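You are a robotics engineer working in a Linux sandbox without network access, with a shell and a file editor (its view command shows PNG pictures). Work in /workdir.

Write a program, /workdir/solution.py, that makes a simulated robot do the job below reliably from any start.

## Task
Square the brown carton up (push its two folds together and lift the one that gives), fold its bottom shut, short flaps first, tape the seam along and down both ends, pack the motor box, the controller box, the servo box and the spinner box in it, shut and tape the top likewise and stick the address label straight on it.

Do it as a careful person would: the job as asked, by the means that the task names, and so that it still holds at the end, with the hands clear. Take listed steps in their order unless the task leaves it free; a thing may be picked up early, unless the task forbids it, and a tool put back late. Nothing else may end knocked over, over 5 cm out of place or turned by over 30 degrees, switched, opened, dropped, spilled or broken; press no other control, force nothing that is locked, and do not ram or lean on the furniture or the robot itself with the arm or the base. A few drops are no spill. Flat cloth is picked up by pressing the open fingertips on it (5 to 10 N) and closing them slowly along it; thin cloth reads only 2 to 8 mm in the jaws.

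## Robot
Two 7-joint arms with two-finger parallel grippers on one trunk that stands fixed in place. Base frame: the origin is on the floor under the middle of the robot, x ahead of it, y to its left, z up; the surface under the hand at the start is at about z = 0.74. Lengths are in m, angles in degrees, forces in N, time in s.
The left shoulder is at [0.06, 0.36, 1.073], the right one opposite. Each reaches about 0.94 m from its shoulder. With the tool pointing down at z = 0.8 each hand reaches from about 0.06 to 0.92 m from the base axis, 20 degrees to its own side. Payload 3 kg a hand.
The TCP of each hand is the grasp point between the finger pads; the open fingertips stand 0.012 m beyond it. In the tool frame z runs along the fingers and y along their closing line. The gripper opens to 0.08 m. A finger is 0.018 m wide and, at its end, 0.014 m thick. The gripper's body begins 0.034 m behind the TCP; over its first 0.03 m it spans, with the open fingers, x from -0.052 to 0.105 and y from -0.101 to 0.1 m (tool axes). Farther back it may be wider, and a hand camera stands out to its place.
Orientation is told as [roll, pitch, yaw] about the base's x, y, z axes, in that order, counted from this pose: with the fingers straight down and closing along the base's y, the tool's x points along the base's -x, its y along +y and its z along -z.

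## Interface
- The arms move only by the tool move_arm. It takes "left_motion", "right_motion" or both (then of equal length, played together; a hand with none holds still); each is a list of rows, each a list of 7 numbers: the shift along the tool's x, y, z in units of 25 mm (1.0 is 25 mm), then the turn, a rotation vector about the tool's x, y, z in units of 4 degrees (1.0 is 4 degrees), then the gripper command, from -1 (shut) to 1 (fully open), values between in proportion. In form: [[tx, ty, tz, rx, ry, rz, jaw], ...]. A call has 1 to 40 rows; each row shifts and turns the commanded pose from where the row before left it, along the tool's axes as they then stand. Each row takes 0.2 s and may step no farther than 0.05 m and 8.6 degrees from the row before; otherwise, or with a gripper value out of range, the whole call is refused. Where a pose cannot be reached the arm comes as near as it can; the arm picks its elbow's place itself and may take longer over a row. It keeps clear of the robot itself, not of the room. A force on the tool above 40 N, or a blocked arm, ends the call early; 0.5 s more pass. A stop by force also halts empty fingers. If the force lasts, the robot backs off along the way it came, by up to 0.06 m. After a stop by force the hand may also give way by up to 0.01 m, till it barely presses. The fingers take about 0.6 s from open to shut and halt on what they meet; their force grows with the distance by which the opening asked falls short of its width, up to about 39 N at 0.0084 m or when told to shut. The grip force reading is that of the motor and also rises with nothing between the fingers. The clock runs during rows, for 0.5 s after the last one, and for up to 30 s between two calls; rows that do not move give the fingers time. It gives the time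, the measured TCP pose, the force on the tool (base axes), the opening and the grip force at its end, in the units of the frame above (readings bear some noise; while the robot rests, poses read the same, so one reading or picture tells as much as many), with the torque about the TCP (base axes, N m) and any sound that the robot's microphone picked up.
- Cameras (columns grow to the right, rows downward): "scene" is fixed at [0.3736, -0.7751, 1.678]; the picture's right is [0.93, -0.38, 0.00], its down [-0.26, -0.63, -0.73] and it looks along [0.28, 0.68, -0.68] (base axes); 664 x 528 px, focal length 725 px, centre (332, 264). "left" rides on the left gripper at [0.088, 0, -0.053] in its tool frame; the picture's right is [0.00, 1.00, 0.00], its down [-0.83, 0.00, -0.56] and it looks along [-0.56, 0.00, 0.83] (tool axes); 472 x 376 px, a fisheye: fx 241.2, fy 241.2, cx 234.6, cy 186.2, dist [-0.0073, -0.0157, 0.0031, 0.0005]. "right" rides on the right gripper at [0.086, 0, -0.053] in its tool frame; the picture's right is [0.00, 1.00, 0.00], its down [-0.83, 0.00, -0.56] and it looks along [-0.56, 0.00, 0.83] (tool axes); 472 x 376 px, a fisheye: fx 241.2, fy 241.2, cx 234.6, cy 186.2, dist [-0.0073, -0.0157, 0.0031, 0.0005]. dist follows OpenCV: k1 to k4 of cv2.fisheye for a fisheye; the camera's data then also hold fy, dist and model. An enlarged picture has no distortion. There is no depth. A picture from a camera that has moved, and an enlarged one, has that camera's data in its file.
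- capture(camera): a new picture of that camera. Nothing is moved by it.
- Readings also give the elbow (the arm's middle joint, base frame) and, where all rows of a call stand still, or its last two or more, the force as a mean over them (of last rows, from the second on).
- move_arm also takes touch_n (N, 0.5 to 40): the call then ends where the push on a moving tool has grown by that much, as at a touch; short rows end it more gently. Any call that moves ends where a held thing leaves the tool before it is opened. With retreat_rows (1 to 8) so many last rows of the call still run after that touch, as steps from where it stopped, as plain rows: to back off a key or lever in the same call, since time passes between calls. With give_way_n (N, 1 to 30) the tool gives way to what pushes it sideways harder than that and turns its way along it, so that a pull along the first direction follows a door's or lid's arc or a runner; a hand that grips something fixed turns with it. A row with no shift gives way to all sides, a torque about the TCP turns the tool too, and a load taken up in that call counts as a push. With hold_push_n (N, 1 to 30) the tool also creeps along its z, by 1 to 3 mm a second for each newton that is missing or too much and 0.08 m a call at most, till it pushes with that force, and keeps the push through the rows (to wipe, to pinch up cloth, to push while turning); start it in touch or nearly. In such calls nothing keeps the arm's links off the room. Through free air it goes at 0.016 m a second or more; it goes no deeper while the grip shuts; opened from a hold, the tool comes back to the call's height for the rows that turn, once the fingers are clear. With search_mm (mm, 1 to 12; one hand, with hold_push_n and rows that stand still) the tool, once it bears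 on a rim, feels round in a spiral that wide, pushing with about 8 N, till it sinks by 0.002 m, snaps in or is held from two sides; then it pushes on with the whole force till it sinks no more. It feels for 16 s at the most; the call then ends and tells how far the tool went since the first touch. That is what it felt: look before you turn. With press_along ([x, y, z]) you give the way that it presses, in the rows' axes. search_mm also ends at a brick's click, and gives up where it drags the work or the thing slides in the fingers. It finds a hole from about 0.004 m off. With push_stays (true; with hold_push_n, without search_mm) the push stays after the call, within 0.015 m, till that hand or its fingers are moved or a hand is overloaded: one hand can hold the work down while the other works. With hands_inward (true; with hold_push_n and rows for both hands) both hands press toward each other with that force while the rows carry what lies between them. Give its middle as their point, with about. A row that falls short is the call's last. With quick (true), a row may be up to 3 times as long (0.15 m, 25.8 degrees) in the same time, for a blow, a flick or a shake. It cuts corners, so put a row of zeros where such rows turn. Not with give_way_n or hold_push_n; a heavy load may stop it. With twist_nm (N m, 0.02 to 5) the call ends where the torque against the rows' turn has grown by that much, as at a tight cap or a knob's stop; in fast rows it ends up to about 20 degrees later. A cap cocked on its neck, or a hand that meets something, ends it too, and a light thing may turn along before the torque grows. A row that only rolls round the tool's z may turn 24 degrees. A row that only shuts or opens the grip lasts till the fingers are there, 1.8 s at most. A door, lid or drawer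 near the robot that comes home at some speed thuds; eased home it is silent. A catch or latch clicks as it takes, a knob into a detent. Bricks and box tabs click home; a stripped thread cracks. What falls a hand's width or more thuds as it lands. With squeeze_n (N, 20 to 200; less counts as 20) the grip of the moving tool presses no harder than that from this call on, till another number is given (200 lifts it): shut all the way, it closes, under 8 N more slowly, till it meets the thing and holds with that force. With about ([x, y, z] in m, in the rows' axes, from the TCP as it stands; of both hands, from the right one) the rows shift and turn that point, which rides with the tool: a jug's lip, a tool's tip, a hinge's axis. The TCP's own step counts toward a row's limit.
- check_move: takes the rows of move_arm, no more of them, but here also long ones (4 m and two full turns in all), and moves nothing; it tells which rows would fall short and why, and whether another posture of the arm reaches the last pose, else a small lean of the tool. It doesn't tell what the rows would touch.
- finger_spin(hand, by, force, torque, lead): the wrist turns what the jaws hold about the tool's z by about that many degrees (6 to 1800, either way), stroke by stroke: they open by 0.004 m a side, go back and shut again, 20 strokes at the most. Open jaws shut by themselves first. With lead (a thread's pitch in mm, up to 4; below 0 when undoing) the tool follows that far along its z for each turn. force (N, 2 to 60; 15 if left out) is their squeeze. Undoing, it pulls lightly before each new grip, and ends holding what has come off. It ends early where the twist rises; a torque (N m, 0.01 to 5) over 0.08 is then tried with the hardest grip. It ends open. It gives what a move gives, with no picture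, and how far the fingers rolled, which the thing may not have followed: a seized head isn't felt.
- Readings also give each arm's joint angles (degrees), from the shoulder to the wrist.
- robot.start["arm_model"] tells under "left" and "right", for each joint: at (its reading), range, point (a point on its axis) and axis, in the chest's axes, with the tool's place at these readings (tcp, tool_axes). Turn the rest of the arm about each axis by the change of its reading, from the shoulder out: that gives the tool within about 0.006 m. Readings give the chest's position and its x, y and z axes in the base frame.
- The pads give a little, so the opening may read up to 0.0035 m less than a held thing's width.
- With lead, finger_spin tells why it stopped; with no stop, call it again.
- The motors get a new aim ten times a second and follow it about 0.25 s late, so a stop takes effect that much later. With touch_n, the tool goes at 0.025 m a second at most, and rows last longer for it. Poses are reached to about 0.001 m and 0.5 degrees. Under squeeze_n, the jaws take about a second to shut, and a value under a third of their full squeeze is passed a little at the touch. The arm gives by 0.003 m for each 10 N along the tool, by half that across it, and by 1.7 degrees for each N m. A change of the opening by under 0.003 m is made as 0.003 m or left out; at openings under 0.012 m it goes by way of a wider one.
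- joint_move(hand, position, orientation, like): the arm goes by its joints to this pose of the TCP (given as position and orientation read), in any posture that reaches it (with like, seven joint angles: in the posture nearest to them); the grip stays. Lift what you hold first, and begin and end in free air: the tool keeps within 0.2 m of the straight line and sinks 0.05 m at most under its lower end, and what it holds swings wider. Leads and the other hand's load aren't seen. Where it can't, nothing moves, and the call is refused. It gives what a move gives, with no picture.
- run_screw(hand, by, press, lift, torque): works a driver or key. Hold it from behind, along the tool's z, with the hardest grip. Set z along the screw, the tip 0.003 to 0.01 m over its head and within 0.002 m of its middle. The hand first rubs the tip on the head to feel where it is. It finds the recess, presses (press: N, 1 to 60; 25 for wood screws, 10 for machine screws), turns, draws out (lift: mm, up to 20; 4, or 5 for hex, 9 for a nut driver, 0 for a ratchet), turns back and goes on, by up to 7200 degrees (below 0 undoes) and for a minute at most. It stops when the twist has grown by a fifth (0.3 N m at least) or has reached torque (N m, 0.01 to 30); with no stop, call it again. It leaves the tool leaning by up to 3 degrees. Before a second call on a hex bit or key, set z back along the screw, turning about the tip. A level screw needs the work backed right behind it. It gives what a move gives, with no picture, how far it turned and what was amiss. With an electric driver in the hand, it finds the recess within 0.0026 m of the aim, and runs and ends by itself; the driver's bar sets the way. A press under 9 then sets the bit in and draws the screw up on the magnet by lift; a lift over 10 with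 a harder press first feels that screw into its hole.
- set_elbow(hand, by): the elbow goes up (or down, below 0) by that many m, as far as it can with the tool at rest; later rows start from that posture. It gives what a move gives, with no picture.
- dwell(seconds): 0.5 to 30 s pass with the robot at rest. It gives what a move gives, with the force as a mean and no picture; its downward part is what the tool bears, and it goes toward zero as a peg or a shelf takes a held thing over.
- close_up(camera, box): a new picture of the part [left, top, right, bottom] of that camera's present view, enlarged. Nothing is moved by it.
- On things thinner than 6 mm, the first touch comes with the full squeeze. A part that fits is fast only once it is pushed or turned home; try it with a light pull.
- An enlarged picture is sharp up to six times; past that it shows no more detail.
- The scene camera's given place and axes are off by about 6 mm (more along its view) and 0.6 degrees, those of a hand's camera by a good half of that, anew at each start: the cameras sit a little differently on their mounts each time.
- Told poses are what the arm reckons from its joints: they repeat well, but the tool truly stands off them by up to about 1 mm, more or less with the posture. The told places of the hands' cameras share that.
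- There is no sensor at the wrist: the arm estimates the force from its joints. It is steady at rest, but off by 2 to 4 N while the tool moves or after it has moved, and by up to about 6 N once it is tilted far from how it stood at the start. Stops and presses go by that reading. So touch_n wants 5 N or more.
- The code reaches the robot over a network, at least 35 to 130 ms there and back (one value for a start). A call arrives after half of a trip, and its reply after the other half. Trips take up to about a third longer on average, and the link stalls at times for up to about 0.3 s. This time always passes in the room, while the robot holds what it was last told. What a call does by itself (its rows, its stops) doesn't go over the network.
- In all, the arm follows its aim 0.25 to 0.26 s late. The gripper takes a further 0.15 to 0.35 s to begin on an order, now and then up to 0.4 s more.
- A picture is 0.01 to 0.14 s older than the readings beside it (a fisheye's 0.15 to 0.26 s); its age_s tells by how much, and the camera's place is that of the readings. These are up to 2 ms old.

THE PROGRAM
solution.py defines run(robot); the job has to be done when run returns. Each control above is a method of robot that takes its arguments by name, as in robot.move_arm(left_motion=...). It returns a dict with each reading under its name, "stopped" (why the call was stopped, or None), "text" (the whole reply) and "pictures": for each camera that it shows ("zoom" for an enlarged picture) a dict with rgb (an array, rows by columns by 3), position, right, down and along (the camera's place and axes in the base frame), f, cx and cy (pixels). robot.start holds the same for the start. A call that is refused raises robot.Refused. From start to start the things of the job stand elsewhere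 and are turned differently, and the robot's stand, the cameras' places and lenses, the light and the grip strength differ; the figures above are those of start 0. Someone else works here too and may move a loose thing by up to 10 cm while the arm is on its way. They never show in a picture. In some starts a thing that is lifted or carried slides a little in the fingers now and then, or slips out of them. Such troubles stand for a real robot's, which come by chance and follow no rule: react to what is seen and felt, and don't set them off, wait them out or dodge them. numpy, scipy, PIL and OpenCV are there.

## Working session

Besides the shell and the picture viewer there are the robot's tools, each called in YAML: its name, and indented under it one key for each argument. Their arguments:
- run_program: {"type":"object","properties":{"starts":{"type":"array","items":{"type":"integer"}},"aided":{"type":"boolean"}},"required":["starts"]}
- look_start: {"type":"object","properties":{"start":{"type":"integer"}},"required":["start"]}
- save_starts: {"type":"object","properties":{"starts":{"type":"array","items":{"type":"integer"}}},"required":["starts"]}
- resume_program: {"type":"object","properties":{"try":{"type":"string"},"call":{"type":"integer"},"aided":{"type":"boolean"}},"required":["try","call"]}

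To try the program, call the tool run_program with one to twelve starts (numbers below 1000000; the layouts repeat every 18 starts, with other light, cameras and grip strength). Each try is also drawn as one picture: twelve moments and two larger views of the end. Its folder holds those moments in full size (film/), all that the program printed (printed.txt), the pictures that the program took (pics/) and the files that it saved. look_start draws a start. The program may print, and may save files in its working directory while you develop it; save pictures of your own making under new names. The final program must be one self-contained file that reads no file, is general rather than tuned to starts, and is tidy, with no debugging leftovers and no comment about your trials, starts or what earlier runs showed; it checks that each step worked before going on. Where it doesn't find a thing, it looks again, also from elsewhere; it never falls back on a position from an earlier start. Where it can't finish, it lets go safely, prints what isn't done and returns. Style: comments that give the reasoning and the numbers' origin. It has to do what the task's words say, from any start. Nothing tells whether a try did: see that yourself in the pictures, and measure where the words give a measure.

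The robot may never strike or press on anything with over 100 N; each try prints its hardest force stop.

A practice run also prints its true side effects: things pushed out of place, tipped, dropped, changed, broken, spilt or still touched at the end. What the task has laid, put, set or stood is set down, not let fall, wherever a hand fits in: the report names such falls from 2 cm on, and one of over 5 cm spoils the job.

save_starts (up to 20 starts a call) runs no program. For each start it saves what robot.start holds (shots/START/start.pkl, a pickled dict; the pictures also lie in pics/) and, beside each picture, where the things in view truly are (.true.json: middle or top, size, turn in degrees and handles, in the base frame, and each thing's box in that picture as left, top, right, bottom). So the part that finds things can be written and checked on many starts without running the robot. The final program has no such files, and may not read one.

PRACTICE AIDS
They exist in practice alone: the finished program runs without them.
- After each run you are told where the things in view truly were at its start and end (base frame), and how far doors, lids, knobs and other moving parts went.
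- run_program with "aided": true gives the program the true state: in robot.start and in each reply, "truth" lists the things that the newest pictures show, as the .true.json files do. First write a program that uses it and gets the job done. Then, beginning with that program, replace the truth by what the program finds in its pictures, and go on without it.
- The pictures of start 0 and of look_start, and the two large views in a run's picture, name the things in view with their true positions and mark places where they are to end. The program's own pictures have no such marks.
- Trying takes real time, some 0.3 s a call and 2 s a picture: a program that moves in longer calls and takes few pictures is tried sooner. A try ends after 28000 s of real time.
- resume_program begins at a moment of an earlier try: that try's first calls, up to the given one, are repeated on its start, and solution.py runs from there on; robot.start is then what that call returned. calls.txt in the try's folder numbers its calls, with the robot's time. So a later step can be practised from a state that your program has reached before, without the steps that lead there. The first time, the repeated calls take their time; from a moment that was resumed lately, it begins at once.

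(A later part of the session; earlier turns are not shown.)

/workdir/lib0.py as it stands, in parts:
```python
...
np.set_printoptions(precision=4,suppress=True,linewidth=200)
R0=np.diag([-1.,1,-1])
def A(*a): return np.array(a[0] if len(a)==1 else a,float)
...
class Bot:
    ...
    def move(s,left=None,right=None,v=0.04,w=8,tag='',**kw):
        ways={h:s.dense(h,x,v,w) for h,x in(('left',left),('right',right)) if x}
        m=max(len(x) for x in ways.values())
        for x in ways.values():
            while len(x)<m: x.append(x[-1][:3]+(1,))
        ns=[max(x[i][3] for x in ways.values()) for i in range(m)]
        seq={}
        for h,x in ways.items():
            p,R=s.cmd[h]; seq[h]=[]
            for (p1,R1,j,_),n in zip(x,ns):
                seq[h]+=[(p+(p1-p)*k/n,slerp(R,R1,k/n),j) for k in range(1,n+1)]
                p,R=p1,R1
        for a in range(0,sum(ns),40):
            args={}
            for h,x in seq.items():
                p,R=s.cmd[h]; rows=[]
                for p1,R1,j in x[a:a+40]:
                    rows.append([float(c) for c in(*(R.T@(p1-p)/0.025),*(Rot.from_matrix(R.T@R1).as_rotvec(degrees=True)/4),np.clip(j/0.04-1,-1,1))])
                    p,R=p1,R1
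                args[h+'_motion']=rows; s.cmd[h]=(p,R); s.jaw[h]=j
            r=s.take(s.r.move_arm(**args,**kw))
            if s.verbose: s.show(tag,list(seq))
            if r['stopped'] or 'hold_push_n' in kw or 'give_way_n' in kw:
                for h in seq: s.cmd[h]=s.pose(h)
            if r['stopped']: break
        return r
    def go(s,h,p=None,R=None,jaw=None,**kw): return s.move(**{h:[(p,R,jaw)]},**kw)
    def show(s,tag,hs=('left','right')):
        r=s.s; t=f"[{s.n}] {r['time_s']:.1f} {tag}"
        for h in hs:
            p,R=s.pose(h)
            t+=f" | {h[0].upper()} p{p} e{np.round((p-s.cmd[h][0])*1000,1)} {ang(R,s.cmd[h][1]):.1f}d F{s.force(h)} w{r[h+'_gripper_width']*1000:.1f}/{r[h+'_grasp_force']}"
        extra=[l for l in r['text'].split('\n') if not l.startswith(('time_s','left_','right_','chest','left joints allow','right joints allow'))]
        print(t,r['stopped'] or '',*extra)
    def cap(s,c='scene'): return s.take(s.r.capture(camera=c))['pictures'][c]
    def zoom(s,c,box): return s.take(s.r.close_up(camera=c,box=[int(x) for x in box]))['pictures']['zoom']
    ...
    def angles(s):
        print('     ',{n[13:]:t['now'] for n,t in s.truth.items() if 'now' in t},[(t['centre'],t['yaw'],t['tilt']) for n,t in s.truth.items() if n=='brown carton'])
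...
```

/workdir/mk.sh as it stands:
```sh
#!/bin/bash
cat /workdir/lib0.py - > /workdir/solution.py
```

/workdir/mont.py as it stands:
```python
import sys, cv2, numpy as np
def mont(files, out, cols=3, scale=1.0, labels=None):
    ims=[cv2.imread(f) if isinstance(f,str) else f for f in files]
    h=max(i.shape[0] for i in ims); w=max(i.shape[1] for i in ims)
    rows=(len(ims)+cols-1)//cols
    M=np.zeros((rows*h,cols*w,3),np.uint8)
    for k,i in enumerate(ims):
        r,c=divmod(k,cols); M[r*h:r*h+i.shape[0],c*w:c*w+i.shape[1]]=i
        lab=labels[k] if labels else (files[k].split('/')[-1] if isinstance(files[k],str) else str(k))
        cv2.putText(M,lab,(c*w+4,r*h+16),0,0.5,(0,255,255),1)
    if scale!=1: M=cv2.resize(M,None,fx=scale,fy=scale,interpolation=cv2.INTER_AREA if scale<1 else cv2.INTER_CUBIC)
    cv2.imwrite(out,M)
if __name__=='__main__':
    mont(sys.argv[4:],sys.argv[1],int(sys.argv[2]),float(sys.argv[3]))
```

run_program:
  starts: [14]
  aided: true

```text
start 14: the program ran to its end; ended at 24 s after 21 calls; force stops 0; side effects: none; picture: runs/004_start14/film.png
truly, at the start (base frame, m): brown carton middle [0.672, 0.077, 0.742], turned -86.0 degrees; motor box middle [0.55, 0.272, 0.759], turned 37.0 degrees; brown carton inside top [0.63, 0.074, 0.818], turned -86.0 degrees; controller box middle [0.723, 0.495, 0.752], turned 178.0 degrees; servo box middle [0.719, 0.271, 0.755], turned -77.0 degrees; spinner box middle [0.611, 0.389, 0.76], turned 150.0 degrees; address label middle [0.822, 0.368, 0.815], turned -100.0 degrees; brown carton back bottom flap middle [0.596, -0.078, 0.751], turned to 0.0 degrees (shut 90.0, open 0.0); brown carton back wall middle [0.682, -0.072, 0.751], turned to 178.0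 degrees (shut 90.0, open 0.0); brown carton back top flap middle [0.768, -0.067, 0.751], turned to 0.0 degrees (shut 90.0, open 0.0); red tape gun middle [0.738, -0.27, 0.769], turned 0.0 degrees; brown carton front bottom flap middle [0.586, 0.071, 0.742], turned to 0.0 degrees (shut 90.0, open 0.0); brown carton left bottom flap middle [0.587, 0.106, 0.748], turned to 0.0 degrees (shut 90.0, open 0.0); brown carton left wall middle [0.669, 0.112, 0.748], turned to 2.0 degrees (shut 90.0, open 0.0); leaflet middle [0.907, 0.061, 0.873], turned -89.0 degrees; brown carton front top flap middle [0.758, 0.083, 0.742], turned to 0.0 degrees (shut 90.0, open 0.0)
truly, at the end (base frame, m): brown carton middle [0.672, 0.077, 0.742], turned -86.0 degrees; motor box middle [0.55, 0.272, 0.759], turned 37.0 degrees; brown carton inside top [0.63, 0.074, 0.818], turned -86.0 degrees; controller box middle [0.723, 0.495, 0.752], turned 178.0 degrees; servo box middle [0.719, 0.271, 0.755], turned -77.0 degrees; spinner box middle [0.611, 0.389, 0.76], turned 150.0 degrees; address label middle [0.822, 0.368, 0.815], turned -100.0 degrees; brown carton right bottom flap middle [0.602, -0.113, 0.744], turned to -0.0 degrees (shut 90.0, open 0.0); brown carton back bottom flap middle [0.596, -0.078, 0.751], turned to 0.0 degrees (shut 90.0, open 0.0); brown carton right wall middle [0.685, -0.108, 0.744], turned to 2.0 degrees (shut 90.0, open 0.0); brown carton back wall middle [0.682, -0.072, 0.751], turned to 178.0 degrees (shut 90.0, open 0.0); brown carton left bottom flap middle [0.587, 0.106, 0.748], turned to 0.0 degrees (shut 90.0, open 0.0); red tape gun middle [0.738, -0.27, 0.769], turned 0.0 degrees; leaflet middle [0.43, -0.726, 0.873], turned 0.0 degrees
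truly, parts that move: brown carton back bottom flap turns from 90 (shut) to 0 (open) degrees: 0 at the start, 0 to 0 on the way, 0 at the end; brown carton back wall turns from 90 (shut) to 0 (open) degrees: 178 at the start, 178 to 178 on the way, 178 at the end; brown carton back top flap turns from 90 (shut) to 0 (open) degrees: 0 at the start, 0 to 0 on the way, 0 at the end; brown carton front bottom flap turns from 90 (shut) to 0 (open) degrees: 0 at the start, 0 to 0 on the way, 0 at the end; brown carton left bottom flap turns from 90 (shut) to 0 (open) degrees: 0 at the start, 0 to 0 on the way, 0 at the end; brown carton left wall turns from 90 (shut) to 0 (open) degrees: 2 at the start, 2 to 2 on the way, 2 at the end; brown carton front top flap turns from 90 (shut) to 0 (open) degrees: 0 at the start, 0 to 0 on the way, 0 at the end; brown carton right top flap turns from 90 (shut) to 0 (open) degrees: -0 at the start, -0 to -0 on the way, -0 at the end
 'brown carton', 'centre': [0.672, 0.077, 0.742], 'size': [0.22, 0.096, 0.004], 'yaw': -86.0, 'tilt': 0, 'foot_top_z': [0.74, 0.743]}, {'name': 'motor box', 'centre': [0.55, 0.272, 0.759], 'size': [0.052, 0.085, 0.038], 'yaw': 37.0, 'tilt': 0, 'foot_top_z': [0.74, 0.778]}, {'name': 'brown carton inside', 'top': [0.63, 0.074, 0.818], 'size': [0.208, 0.138], 'yaw': -86.0}, {'name': 'controller box', 'centre': [0.723, 0.495, 0.752], 'size': [0.045, 0.095, 0.024], 'yaw': 178.0, 'tilt': 0, 'foot_top_z': [0.74, 0.764]}, {'name': 'servo box', 'centre': [0.719, 0.271, 0.755], 'size': [0.048, 0.062, 0.03], 'yaw': -77.0, 'tilt': 0, 'foot_top_z': [0.74, 0.77]}, {'name': 'spinner box', 'centre': [0.611, 0.389, 0.76], 'size': [0.044, 0.044, 0.04], 'yaw': 150.0, 'tilt': 0, 'foot_top_z': [0.74, 0.78]}, {'name': 'address label',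 'centre': [0.822, 0.368, 0.815], 'size': [0.06, 0.09, 0.0], 'yaw': -100.0, 'tilt': 0, 'foot_top_z': [0.814, 0.816]}, {'name': 'brown carton right bottom flap', 'centre': [0.602, -0.113, 0.744], 'handles': [[0.571, -0.091, 0.744]], 'moves': 'turns', 'axis': [-0.07, 1.0, -0.03], 'pivot': [0.641, -0.111, 0.744], 'now': -0.0, 'shut_open': [90.0, 0.0]}, {'name': 'brown carton back bottom flap', 'centre': [0.596, -0.078, 0.751], 'handles': [[0.569, -0.116, 0.751]], 'moves': 'turns', 'axis': [0.07, -1.0, 0.0], 'pivot': [0.634, -0.076, 0.751], 'now': 0.0, 'shut_open': [90.0, 0.0]}, {'name': 'brown carton right wall', 'centre': [0.685, -0.108, 0.744], 'moves': 'turns', 'axis': [-1.0, -0.07, 0.0], 'pivot': [0.679, -0.033, 0.743], 'now': 2.0, 'shut_open': [90.0, 0.0]}, {'name': 'brown carton back wall', 'centre': [0.682, -0.072, 0.751], 'moves': 'turns', 'axis': [-1.0, -0.07, 0.0], 'pivot': [0.69, -0.182, 0.749], 'now': 178.0, 'shut_open': [90.0, 0.0]}, {'name': 'brown carton left bottom flap', 'centre': [0.587, 0.106, 0.748], 'handles': [[0.559, 0.08, 0.749]], 'moves': 'turns', 'axis': [0.07, -1.0, 0.03], 'pivot': [0.625, 0.109, 0.748], 'now': 0.0, 'shut_open': [90.0, 0.0]}, {'name': 'red tape gun', 'centre': [0.738, -0.27, 0.769], 'size': [0.307, 0.125, 0.058], 'yaw': 0.0, 'tilt': 0, 'foot_top_z': [0.74, 0.798], 'handles': [[0.644, -0.287, 0.769]]}, {'name': 'leaflet', 'centre': [0.43, -0.726, 0.873], 'size': [0.42, 0.193, 0.265], 'yaw': 0.0, 'tilt': 0, 'foot_top_z': [0.74, 1.005]}], 'pictures': {}}
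      {'right bottom flap': -0.0, 'back bottom flap': 0.0, 'right wall': 2.0, 'back wall': 178.0, 'left bottom flap': 0.0} [([0.672, 0.077, 0.742], -86.0, 0)]
```

```bash
cd /workdir; d=$(ls -d runs/* | tail -1); cat $d/printed.txt | cut -c1-1500;  python3 mont.py v/a.png 2 1.5 $d/pics/*zoom*.png
```

```text
dict_keys(['brown carton', 'motor box', 'brown carton inside', 'controller box', 'servo box', 'spinner box', 'address label', 'brown carton back bottom flap', 'brown carton back wall', 'brown carton back top flap', 'red tape gun', 'brown carton front bottom flap', 'brown carton left bottom flap', 'brown carton left wall', 'leaflet', 'brown carton front top flap'])
[1] 2.0  | R p[ 0.739  -0.2285  1.0276] e[-41.5  41.5  21.2] 9.2d F[ 1.4 -3.2 -0.2] w80.0/0.0  right hand out of reach, approached as far as the arm can: row 5 (row 5: the arm is stretched; short by 0.024 m and 4.0 degrees)
[3] 2.9  | R p[ 0.7391 -0.2284  1.0268] e[-178.4   86.6  150.4] 9.2d F[ 0.7 -1.9  0.1] w80.0/0.0  right hand out of reach, approached as far as the arm can: row 1 (row 1: the arm is stretched; short by 0.038 m and 0.0 degrees)
[5] 5.4  | R p[ 0.7439 -0.2903  0.9965] e[-173.6   86.9  149.8] 9.2d F[ 0.2 -1.  -0.4] w80.0/0.0 
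[7] 7.5  | R p[ 0.7463 -0.3085  0.9756] e[-171.2   94.7  159.9] 11.5d F[-0.8 -0.5 -0.3] w80.0/0.0  right hand out of reach, approached as far as the arm can: row 3 (row 3: the arm is stretched; short by 0.012 m and 7.0 degrees)
[9] 11.4  | R p[ 0.3211 -0.2962  0.9902] e[-178.9  103.8   90.2] 11.6d F[ 0.8 -2.1 -0.3] w0.0/21.5 
[10] 12.8  | R p[ 0.3419 -0.3104  0.8635] e[-158.1   89.6   93.5] 11.4d F[ 1.3 -2.   1.3] w0.0/20.8 
[11] 14.4  | R p[ 0.3463 -0.3142  0.8387] e[-153.7   85.8   93.7] 11.5d F[-0.4 -2.2  0.7] w0.0/20.9 
time_s: 14.4
left_position: [0.4559, 0.4137, 1.0209]
left_orientation: [0.0, 0.0, 0.0]
left_wrist_force: [1.4, -0.4, 0.3]
left_torque: [0.07, 0.17, 0.02]
left_gripper_width: 0.08
left_grasp_force: 0.1
left_joint angles: [-10.4, -22.2, 2.7, 149.8, 1.3, 52.4, -8.8]
left_elbow: [0.0181, 0.3479, 1.3972]
right_position: [0.3463, -0.3142, 0.8387]
right_orientation: [-6.8, -9.3, -0.2]
right_wrist_force: [-0.4, -2.2, 0.7]
right_torque: [0.35, -0.11, 0.1]
right_gripper_width: 0.0
right_grasp_force: 20.9
right_joint angles: [-45.0, -79.9, 100.6, 171.7, 99.1, 67.0, -35.9]
right_elbow: [-0.105, -0.0811, 1.113]
right joints allow a turn about the tool's z of: [150.0, -110.0]
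chest position: [0.0001, -0.0, 1.0728]
chest axes: [[1.0, 0.0, 0.0], [0.0, 1.0, 0.0], [0.0, 0.0, 1.0]]
[12] 15.2  | R p[ 0.3463 -0.3143  0.8389] e[-153.7   85.7   93.9] 11.5d F[-0.2 -2.1  0.6] w0.0/21.2 
[13] 16.0  | R p[ 0.3463 -0.3142  0.8389] e[-153.7   85.8   93.9] 11.5d F[-0.2 -2.2  0.7] w0.0/21.4 
[14] 17.0  | R p[ 0.3465 -0.3141  0.8353] e[-153.5   85.9   94.3] 11.5d F[-0.4 -1.5  0.2] w0.0/21.2 
[15] 18.2  | R p[ 0.3464 -0.3142  0.8353] e[-153.6   85.8   94.3] 11.5d F[-0.3 -1.5  0.3] w0.0/20.8 
[16] 19.4  | R p[ 0.3464 -0.3142  0.8353] e[-153.6   85.8   94.3] 11.5d F[-0.4 -1.5  0.2] w0.0/20.7 
[17] 20.5  | R p[ 0.3464 -0.3142  0.8353] e[-153.6   85.8   94.3] 11.5d F[-0.4 -1.4  0.2] w0.0/21.1 
[18] 22.1 dwell | L p[0.4559 0.4138 1.0208] e[0. 0. 0.] 0.0d F[ 1.3 -0.3  0.3] w80.0/0.0 | R p[ 0.3464 -0.3142  0.8353] e[-153.6   85.8   94.3] 11.5d F[-0.4 -1.5  0.2] w0.0/21.4 
[19] 22.9  | R p[ 0.3417 -0.3109  0.864 ] e[-158.3   89.1   93. ] 11.6d F[ 0.3 -2.7 -0.3] w0.0/20.7 
[20] 24.1  | R p[ 0.3417 -0.3109  0.8639] e[-158.3   89.1   92.9] 11.5d F[ 0.2 -2.7 -0.2] w0.0/21.1 
{'stopped': None, 'text': 'every row is in reach', 'every row is in reach': '', 'truth': [{'name': 'brown carton', 'centre': [0.672, 0.077, 0.742], 'size': [0.22, 0.096, 0.004], 'yaw': -86.0, 'tilt': 0, 'foot_top_z': [0.74, 0.743]}, {'name': 'motor box', 'centre': [0.55, 0.272, 0.759], 'size': [0.052, 0.085, 0.038], 'yaw': 37.0, 'tilt': 0, 'foot_top_z': [0.74, 0.778]}, {'name': 'brown carton inside', 'top': [0.63, 0.074, 0.818], 'size': [0.208, 0.138], 'yaw': -86.0}, {'name': 'controller box', 'centre': [0.723, 0.495, 0.752], 'size': [0.045, 0.095, 0.024], 'yaw': 178.0, 'tilt': 0, 'foot_top_z': [0.74, 0.764]}, {'name': 'servo box', 'centre': [0.719, 0.271, 0.755], 'size': [0.048, 0.062, 0.03], 'yaw': -77.0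, 'tilt': 0, 'foot_top_z': [0.74, 0.77]}, {'name': 'spinner box', 'centre': [0.611, 0.389, 0.76], 'size': [0.044, 0.044, 0.04], 'yaw': 150.0, 'tilt': 0, 'foot_top_z': [0.74, 0.78]}, {'name': 'address label', 'centre': [0.822, 0.368, 0.815], 'size': [0.06, 0.09, 0.0], 'yaw': -100.0, 'tilt': 0, 'foot_top_z': [0.814, 0.816]}, {'name': 'brown carton right bottom flap', 'centre': [0.602, -0.113, 0.744], 'handles': [[0.571, -0.091, 0.744]], 'moves': 'turns', 'axis': [-0.07, 1.0, -0.03], 'pivot': [0.641, -0.111, 0.744], 'now': -0.0, 'shut_open': [90.0, 0.0]}, {'name': 'brown carton back bottom flap', 'centre': [0.596, -0.078, 0.751], 'handles': [[0.569, -0.116, 0.751]], 'moves': 'turns', 'axis': [0.07, -1.0, 0.0], 'pivot': [0.634, -0.076, 0.751], 'now': 0.0, 'shut_open': [90.0, 0.0
      {'right bottom flap': -0.0, 'back bottom flap': 0.0, 'right wall': 2.0, 'back wall': 178.0, 'left bottom flap': 0.0} [([0.672, 0.077, 0.742], -86.0, 0)]
```

View /workdir/v/a.png

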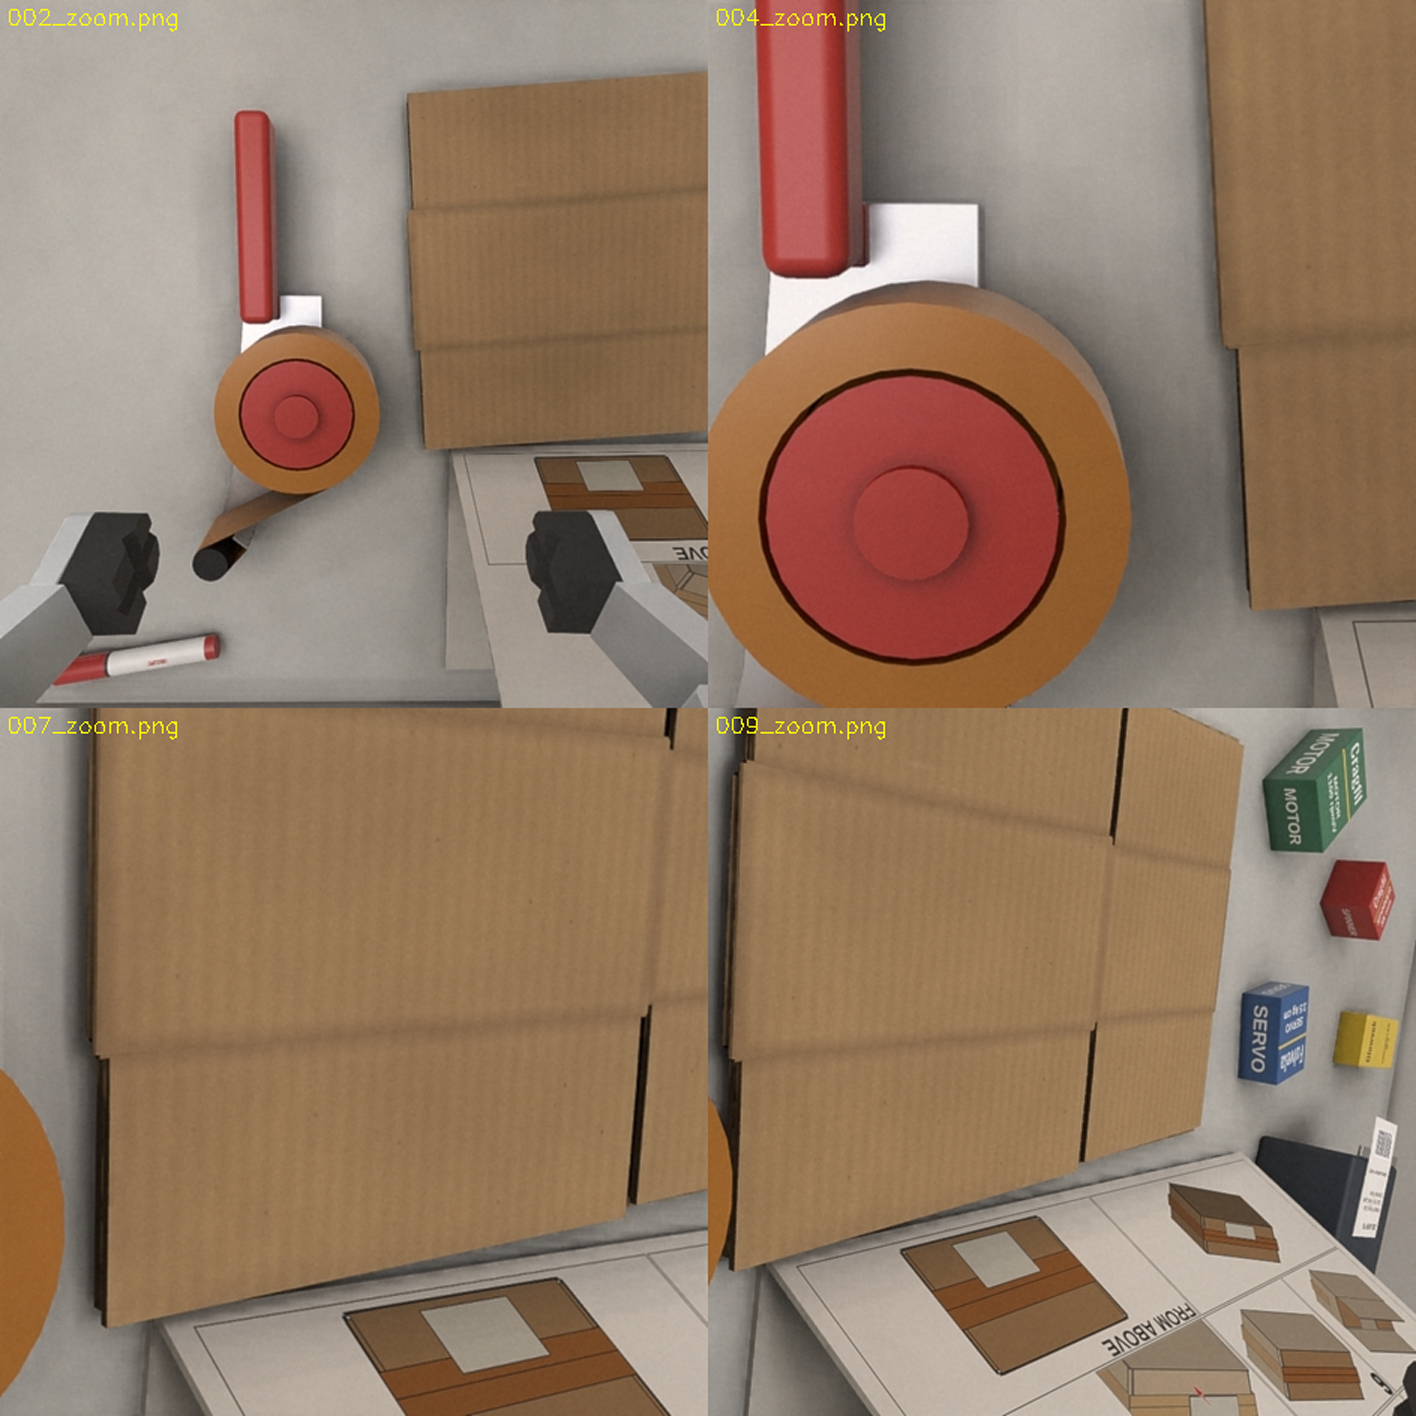

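```bash
cd /workdir; python3 - <<'E'
s=open('lib0.py').read()
s=s.replace("if r['stopped'] or 'hold_push_n' in kw or 'give_way_n' in kw:","if r['stopped'] or 'out of reach' in r['text'] or 'hold_push_n' in kw or 'give_way_n' in kw:")
s=s.replace("if r['stopped']: break","if r['stopped'] or 'out of reach' in r['text']: break")
s=s.replace("R0=np.diag","""_log=open('log.txt','w')
def print(*a): _log.write(' '.join(str(x) for x in a)+'\\n'); _log.flush()
R0=np.diag""",1)
s+='''
def show_truth(b,*names):
    for n,t in b.truth.items():
        if any(k in n for k in names): print('      ',{k:v for k,v in t.items() if k not in('box','moves','shut_open')})
'''
open('lib0.py','w').write(s)
E
cat > kin.py <<'E'
import numpy as np, pickle
from scipy.spatial.transform import Rotation as Rot
from scipy.optimize import least_squares
np.set_printoptions(precision=4,suppress=True,linewidth=200)
D=pickle.load(open('/workdir/shots/0/start.pkl','rb')); M=D['arm_model']; CH=np.array(D['chest position'])
R0=np.diag([-1.,1,-1])
def A(*a): return np.array(a[0] if len(a)==1 else a,float)
def unit(v): v=A(v); return v/np.linalg.norm(v)
def rot(axis,deg): return Rot.from_rotvec(unit(axis)*np.radians(deg)).as_matrix()
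X,Y,Z=np.eye(3)
def ori(*rpy): return Rot.from_euler('xyz',A(*rpy),degrees=True).as_matrix()@R0
def frame(z,x):
    z=unit(z); x=unit(A(x)-z*(z@A(x))); return np.column_stack([x,np.cross(z,x),z])
def rod(a,t):
    K=np.array([[0,-a[2],a[1]],[a[2],0,-a[0]],[-a[1],a[0],0]]); return np.eye(3)+np.sin(t)*K+(1-np.cos(t))*K@K
def fk(h,q,full=False):
    m=M[h]; R=np.eye(3); t=np.zeros(3); P=[]; Ax=[]; Fr=[]
    for i in range(7):
        a=unit(m['axis'][i]); p=A(m['point'][i]); P.append(R@p+t+CH); Ax.append(R@a)
        Ri=rod(a,np.radians(q[i]-m['at'][i])); t=t+R@(p-Ri@p); R=R@Ri; Fr.append((R,t+CH))
    p=R@A(m['tcp'])+t+CH; Rt=R@A(m['tool_axes']).T
    return (p,Rt,np.array(P),np.array(Ax)) if full else (p,Rt)
def ik(h,p,R,q0,it=60,pref=None):
    lo,hi=A(M[h]['range']).T; q=A(q0).copy()
    for k in range(it):
        pp,RR,P,Ax=fk(h,q,True)
        e=np.r_[p-pp,0.3*Rot.from_matrix(R@RR.T).as_rotvec()]
        J=np.r_[np.cross(Ax,pp-P).T,0.3*Ax.T]
        if np.linalg.norm(e)<1e-4 and (pref is None or k>it//2): break
        Ji=J.T@np.linalg.inv(J@J.T+1e-4*np.eye(6)); d=np.degrees(Ji@e)
        if pref is not None and k<it-10:
            u=(q-(lo+hi)/2)/((hi-lo)/2); d+=(np.eye(7)-Ji@J)@(-pref*u**5)
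        q=np.clip(q+d/max(1,abs(d).max()/15),lo,hi)
    return q,np.linalg.norm(e)
def margin(h,q):
    lo,hi=A(M[h]['range']).T; return np.minimum(q-lo,hi-q).min()
def sols(h,p,R,n=30,seed=0):
    lo,hi=A(M[h]['range']).T; rs=np.random.RandomState(seed); out=[]
    for i in range(n):
        q,e=ik(h,A(p),R,M[h]['at'] if i==0 else rs.uniform(lo,hi),80,pref=10)
        if e<1e-3:
            if not any(abs(q-o).max()<25 for o in out): out.append(q)
    return sorted(out,key=lambda q:-margin(h,q))
if __name__=='__main__':
    print(fk('left',[64.1, 56.6, -60.6, 121.7, 146.7, 31.5, -103.4]),[0.6805, 0.3706, 0.8405])
    print(fk('right',[-45.0, -79.9, 100.6, 171.7, 99.1, 67.0, -35.9]),[0.3463, -0.3142, 0.8387])
    for h in M: print(fk(h,[0]*7,True))
E
python3 kin.py
./mk.sh <<'E'
def run(robot):
    b=Bot(robot)
    c=b.truth['brown carton']; yaw=c['yaw']; ex=rot(Z,yaw)@X; C=A(c['centre']); C[2]=0.74
    lf=C-0.11*ex; rf=C+0.26*ex
    Ro=ori(0,0,yaw+90)
    b.move(left=[(lf-0.025*ex+0.12*Z,Ro,0)],right=[(rf+0.025*ex+0.12*Z,Ro,0)])
    b.move(left=[(lf-0.025*ex+0.025*Z,)],right=[(rf+0.025*ex+0.025*Z,)])
    b.go('left',lf-0.025*ex+0.005*Z,touch_n=6)
    b.go('left')
    b.go('left',b.cmd['left'][0]-0.003*Z);b.go('left');b.go('left')
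    b.go('left',b.cmd['left'][0]+0.006*Z)
    b.go('right',rf+0.025*ex+0.005*Z,touch_n=6)
    b.go('right',b.cmd['right'][0]+0.003*Z)
    b.cap('scene'); b.zoom('right',[150,130,320,300]); b.zoom('left',[150,130,320,300]); b.cap('right')
    show_truth(b,'carton')
    p=b.cmd['right'][0]
    b.go('right',p-0.05*ex,touch_n=8,v=0.003); b.angles()
    b.zoom('right',[150,130,320,300])
    for i in range(4):
        b.go('right',b.cmd['right'][0]-0.0005*ex+0.003*Z,v=0.002); b.show('',['left']);b.angles()
    b.zoom('right',[150,130,320,300]);b.cap('scene')
E
```

```text
(array([0.6809, 0.37  , 0.8406]), array([[-0.6421, -0.0006,  0.7666],
       [ 0.0032,  1.    ,  0.0035],
       [-0.7666,  0.0047, -0.6421]])) [0.6805, 0.3706, 0.8405]
(array([ 0.3461, -0.3146,  0.8385]), array([[-0.9868,  0.0232,  0.1602],
       [ 0.0042,  0.993 , -0.1181],
       [-0.1618, -0.1159, -0.98  ]])) [0.3463, -0.3142, 0.8387]
(array([-0.0279,  0.3601,  1.9798]), array([[ 1.    , -0.    , -0.    ],
       [ 0.    ,  1.    ,  0.0001],
       [ 0.    , -0.0001,  1.    ]]), array([[ 0.06  ,  0.3601,  1.0728],
       [ 0.06  ,  0.3601,  1.0728],
       [ 0.06  ,  0.3601,  1.3888],
       [ 0.1425,  0.3601,  1.3888],
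       [ 0.0601,  0.3601,  1.7728],
       [ 0.0601,  0.3601,  1.7728],
       [-0.0279,  0.3602,  1.8798]]), array([[ 0.    ,  0.    , -1.    ],
       [ 0.    ,  1.    ,  0.    ],
       [-0.    ,  0.    , -1.    ],
       [ 0.    ,  1.    , -0.    ],
       [-0.    , -0.0001, -1.    ],
       [ 0.    ,  1.    , -0.0001],
       [ 0.    , -0.0001, -1.    ]]))
(array([-0.028 , -0.3599,  1.9799]), array([[ 1., -0.,  0.],
       [ 0.,  1., -0.],
       [-0.,  0.,  1.]]), array([[ 0.06  , -0.3599,  1.0728],
       [ 0.06  , -0.3599,  1.0728],
       [ 0.06  , -0.3599,  1.3888],
       [ 0.1425, -0.3599,  1.3888],
       [ 0.0599, -0.3599,  1.7729],
       [ 0.0599, -0.3599,  1.7729],
       [-0.028 , -0.3599,  1.8799]]), array([[ 0.    ,  0.    ,  1.    ],
       [-0.0001,  1.    ,  0.    ],
       [-0.0001,  0.    ,  1.    ],
       [-0.0001,  1.    ,  0.    ],
       [-0.0001, -0.    ,  1.    ],
       [-0.    ,  1.    ,  0.    ],
       [ 0.    , -0.    ,  1.    ]]))
```

run_program:
  starts: [9]
  aided: true

```text
start 9: the program ran to its end; ended at 18 s after 22 calls; force stops 0; side effects: parcel is still touched; parcel right is still touched; parcel back is still touched; parcel left is still touched; picture: runs/005_start9/film.png
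truly, at the start (base frame, m): brown carton middle [0.629, 0.024, 0.742], turned -92.0 degrees; motor box middle [0.817, 0.448, 0.759], turned 75.0 degrees; brown carton inside top [0.587, 0.026, 0.818], turned -92.0 degrees; controller box middle [0.644, 0.224, 0.752], turned -69.0 degrees; servo box middle [0.678, 0.417, 0.755], turned -117.0 degrees; spinner box middle [0.756, 0.274, 0.76], turned 7.0 degrees; address label middle [0.906, 0.37, 0.815], turned -89.0 degrees; brown carton back bottom flap middle [0.537, -0.122, 0.751], turned to 0.0 degrees (shut 90.0, open 0.0); brown carton right bottom flap middle [0.539, -0.157, 0.744], turned to -0.0 degrees (shut 90.0, open 0.0); brown carton front bottom flap middle [0.543, 0.028, 0.742], turned to 0.0 degrees (shut 90.0, open 0.0); brown carton back wall middle [0.623, -0.126, 0.751], turned to 178.0 degrees (shut 90.0, open 0.0); brown carton left bottom flap middle [0.548, 0.063, 0.748], turned to 0.0 degrees (shut 90.0, open 0.0); brown carton right wall middle [0.621, -0.161, 0.744], turned to 2.0 degrees (shut 90.0, open 0.0); brown carton left wall middle [0.63, 0.059, 0.748], turned to 2.0 degrees (shut 90.0, open 0.0); brown carton back top flap middle [0.709, -0.129, 0.751], turned to 0.0 degrees (shut 90.0, open 0.0); brown carton right top flap middle [0.704, -0.164, 0.744], turned to -0.0 degrees (shut 90.0, open 0.0)
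truly, at the end (base frame, m): brown carton middle [0.629, 0.04, 0.745], turned -92.0 degrees; motor box middle [0.817, 0.448, 0.759], turned 75.0 degrees; brown carton inside top [0.587, 0.044, 0.822], turned -92.0 degrees; controller box middle [0.644, 0.224, 0.752], turned -69.0 degrees; servo box middle [0.678, 0.417, 0.755], turned -117.0 degrees; spinner box middle [0.756, 0.274, 0.76], turned 7.0 degrees; address label middle [0.906, 0.37, 0.815], turned -89.0 degrees; brown carton left wall middle [0.63, 0.076, 0.751], turned to 2.0 degrees (shut 90.0, open 0.0); brown carton right wall middle [0.622, -0.145, 0.754], turned to 2.0 degrees (shut 90.0, open 0.0); brown carton left top flap middle [0.712, 0.073, 0.751], turned to 0.0 degrees (shut 90.0, open 0.0); brown carton right top flap middle [0.705, -0.147, 0.754], turned to -0.0 degrees (shut 90.0, open 0.0); brown carton right bottom flap middle [0.54, -0.141, 0.754], turned to -0.0 degrees (shut 90.0, open 0.0); brown carton left bottom flap middle [0.547, 0.079, 0.751], turned to 0.0 degrees (shut 90.0, open 0.0); brown carton back wall middle [0.623, -0.109, 0.759], turned to 178.0 degrees (shut 90.0, open 0.0); red tape gun middle [0.7, -0.319, 0.769], turned 27.0 degrees; brown carton front top flap middle [0.715, 0.037, 0.745], turned to 0.0 degrees (shut 90.0, open 0.0)
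truly, parts that move: brown carton back bottom flap turns from 90 (shut) to 0 (open) degrees: 0 at the start, 0 to 0 on the way, 0 at the end; brown carton right bottom flap turns from 90 (shut) to 0 (open) degrees: -0 at the start, -0 to -0 on the way, -0 at the end; brown carton front bottom flap turns from 90 (shut) to 0 (open) degrees: 0 at the start, 0 to 0 on the way, 0 at the end; brown carton back wall turns from 90 (shut) to 0 (open) degrees: 178 at the start, 178 to 178 on the way, 178 at the end; brown carton left bottom flap turns from 90 (shut) to 0 (open) degrees: 0 at the start, 0 to 0 on the way, 0 at the end; brown carton right wall turns from 90 (shut) to 0 (open) degrees: 2 at the start, 2 to 2 on the way, 2 at the end; brown carton left wall turns from 90 (shut) to 0 (open) degrees: 2 at the start, 2 to 2 on the way, 2 at the end; brown carton back top flap turns from 90 (shut) to 0 (open) degrees: 0 at the start, 0 to 0 on the way, 0 at the end
```

```bash
cd /workdir; d=$(ls -d runs/* | tail -1); cat $d/log.txt | cut -c1-300;  python3 mont.py v/a.png 3 1 $(ls $d/pics/*.png | grep -v 000_)
```

```text
[1] 2.4  | L p[0.6332 0.1588 0.8608] e[-0.5 -0.1  0.8] 0.1d F[0.8 0.4 0.7] w0.0/22.9 | R p[ 0.6191 -0.2605  0.8604] e[0.  0.3 0.4] 0.3d F[-1.1  0.2  0.9] w0.0/22.5 
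[2] 3.5  | L p[0.6341 0.1579 0.7657] e[ 0.4 -1.   0.7] 0.2d F[ 0.4 -0.1  1.2] w0.0/23.2 | R p[ 0.6187 -0.261   0.7648] e[-0.4 -0.2 -0.2] 0.2d F[ 0.7 -1.9 -1.2] w0.0/22.9 
[3] 5.0  | L p[0.6336 0.1591 0.7526] e[-0.1  0.2  7.6] 0.1d F[0.2 0.  0.3] w0.0/22.3 stopped in row 1 (left hand): the force on the tool changed by as much as was asked; the commanded pose now lies on the row's line, as far along as the tool got stopped in row 1 (left hand): the force on the tool ch
[4] 5.8  | L p[0.6337 0.1591 0.7525] e[ 0.1  0.  -0.1] 0.1d F[ 0.2 -0.1  0.2] w0.0/22.7 
[5] 6.5  | L p[0.6338 0.1591 0.7525] e[0.2 0.  2.9] 0.1d F[-2.5  0.9  7.1] w0.0/22.6 
[6] 7.3  | L p[0.6338 0.1591 0.7525] e[0.2 0.  2.9] 0.1d F[-2.5  0.9  6.9] w0.0/22.9 
[7] 8.1  | L p[0.6338 0.1591 0.7525] e[0.2 0.  2.9] 0.1d F[-2.5  0.9  6.8] w0.0/22.7 
[8] 8.8  | L p[0.634  0.159  0.7552] e[ 0.4 -0.1 -0.4] 0.1d F[-0.2  0.3  0.1] w0.0/22.6 
[9] 10.3  | R p[ 0.6188 -0.2606  0.7523] e[-0.3  0.2  7.3] 0.2d F[ 1.4 -0.5 -0.1] w0.0/22.7 stopped in row 1 (right hand): the force on the tool changed by as much as was asked; the commanded pose now lies on the row's line, as far along as the tool got stopped in row 1 (right hand): the force on th
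[10] 11.0  | R p[ 0.6187 -0.2614  0.7552] e[-0.1 -0.8 -0.1] 0.0d F[ 0.8 -0.1 -1.2] w0.0/23.3 
       {'name': 'brown carton', 'centre': [0.629, 0.024, 0.742], 'size': [0.22, 0.096, 0.004], 'yaw': -92.0, 'tilt': 0, 'foot_top_z': [0.74, 0.743]}
       {'name': 'brown carton inside', 'top': [0.587, 0.026, 0.818], 'size': [0.208, 0.138], 'yaw': -92.0}
       {'name': 'brown carton left wall', 'centre': [0.63, 0.059, 0.748], 'axis': [-1.0, 0.04, 0.0], 'pivot': [0.627, -0.016, 0.749], 'now': 2.0}
       {'name': 'brown carton right wall', 'centre': [0.621, -0.161, 0.744], 'axis': [-1.0, 0.04, 0.0], 'pivot': [0.624, -0.086, 0.743], 'now': 2.0}
       {'name': 'brown carton right top flap', 'centre': [0.704, -0.164, 0.744], 'handles': [[0.734, -0.165, 0.744]], 'axis': [-0.04, -1.0, 0.03], 'pivot': [0.666, -0.162, 0.744], 'now': -0.0}
       {'name': 'brown carton left bottom flap', 'centre': [0.548, 0.063, 0.748], 'handles': [[0.517, 0.04, 0.749]], 'axis': [-0.04, -1.0, 0.03], 'pivot': [0.586, 0.061, 0.748], 'now': 0.0}
       {'name': 'brown carton left top flap', 'centre': [0.713, 0.056, 0.748], 'handles': [[0.742, 0.055, 0.748]], 'axis': [0.04, 1.0, -0.03], 'pivot': [0.674, 0.058, 0.748], 'now': 0.0}
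       {'name': 'brown carton right bottom flap', 'centre': [0.539, -0.157, 0.744], 'handles': [[0.51, -0.132, 0.744]], 'axis': [0.04, 1.0, -0.03], 'pivot': [0.577, -0.159, 0.744], 'now': -0.0}
       {'name': 'brown carton back wall', 'centre': [0.623, -0.126, 0.751], 'axis': [-1.0, 0.04, 0.0], 'pivot': [0.619, -0.235, 0.749], 'now': 178.0}
       {'name': 'brown carton back top flap', 'centre': [0.709, -0.129, 0.751], 'handles': [[0.739, -0.13, 0.751]], 'axis': [0.04, 1.0, 0.0], 'pivot': [0.671, -0.127, 0.751], 'now': 0.0}
[15] 14.3  | R p[ 0.6195 -0.2337  0.7551] e[ -1.  -23.1  -0.2] 0.0d F[-0.5 -1.2  0. ] w0.0/23.0 stopped in row 12 (right hand): the force on the tool changed by as much as was asked; the commanded pose now lies on the row's line, as far along as the tool got stopped in row 12 (right hand): the force
      {'left wall': 2.0, 'right wall': 2.0, 'left top flap': 0.0, 'right top flap': -0.0, 'right bottom flap': -0.0, 'left bottom flap': 0.0, 'back wall': 178.0, 'front top flap': 0.0} [([0.629, 0.04, 0.742], -92.0, 0)]
[17] 15.3  | R p[ 0.6196 -0.2334  0.7582] e[ 0.1 -0.2  0.1] 0.1d F[ 0.4 -1.6 -1.9] w0.0/23.1 
[17] 15.3  | L p[0.6344 0.1621 0.7554] e[ 0.8  3.  -0.2] 0.2d F[0.2 1.3 1.7] w0.0/22.8 
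      {'left wall': 2.0, 'right wall': 2.0, 'left top flap': 0.0, 'right top flap': -0.0, 'right bottom flap': -0.0, 'left bottom flap': 0.0, 'back wall': 178.0, 'front top flap': 0.0} [([0.629, 0.04, 0.743], -92.0, 0)]
[18] 16.3  | R p[ 0.6197 -0.2331  0.7616] e[ 0.2 -0.4  0.5] 0.1d F[ 0.5 -2.1 -2.4] w0.0/22.4 
[18] 16.3  | L p[0.6344 0.1623 0.7554] e[ 0.8  3.2 -0.2] 0.2d F[0.5 2.  1. ] w0.0/22.7 
      {'left wall': 2.0, 'right wall': 2.0, 'left top flap': 0.0, 'right top flap': -0.0, 'right bottom flap': -0.0, 'left bottom flap': 0.0, 'back wall': 178.0, 'front top flap': 0.0} [([0.629, 0.04, 0.744], -92.0, 1)]
[19] 17.3  | R p[ 0.6195 -0.2328  0.7638] e[-0.1 -0.6 -0.3] 0.1d F[ 0.3 -3.6 -2.1] w0.0/22.7 
[19] 17.3  | L p[0.6345 0.1624 0.7554] e[ 0.9  3.3 -0.2] 0.3d F[0.3 2.6 1.1] w0.0/22.9 
      {'left wall': 2.0, 'right wall': 2.0, 'left top flap': 0.0, 'right top flap': -0.0, 'right bottom flap': -0.0, 'left bottom flap': 0.0, 'back wall': 178.0, 'front top flap': 0.0} [([0.629, 0.04, 0.744], -92.0, 1)]
[20] 18.2  | R p[ 0.6193 -0.2321  0.7672] e[-0.3 -0.4  0.1] 0.1d F[ 0.2 -5.  -1.7] w0.0/22.5 
[20] 18.2  | L p[0.6344 0.1629 0.7553] e[ 0.8  3.8 -0.3] 0.3d F[0.1 3.3 2. ] w0.0/22.5 
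      {'left wall': 2.0, 'right wall': 2.0, 'left top flap': 0.0, 'right top flap': -0.0, 'right bottom flap': -0.0, 'left bottom flap': 0.0, 'back wall': 178.0, 'front top flap': 0.0} [([0.629, 0.04, 0.745], -92.0, 2)]
```

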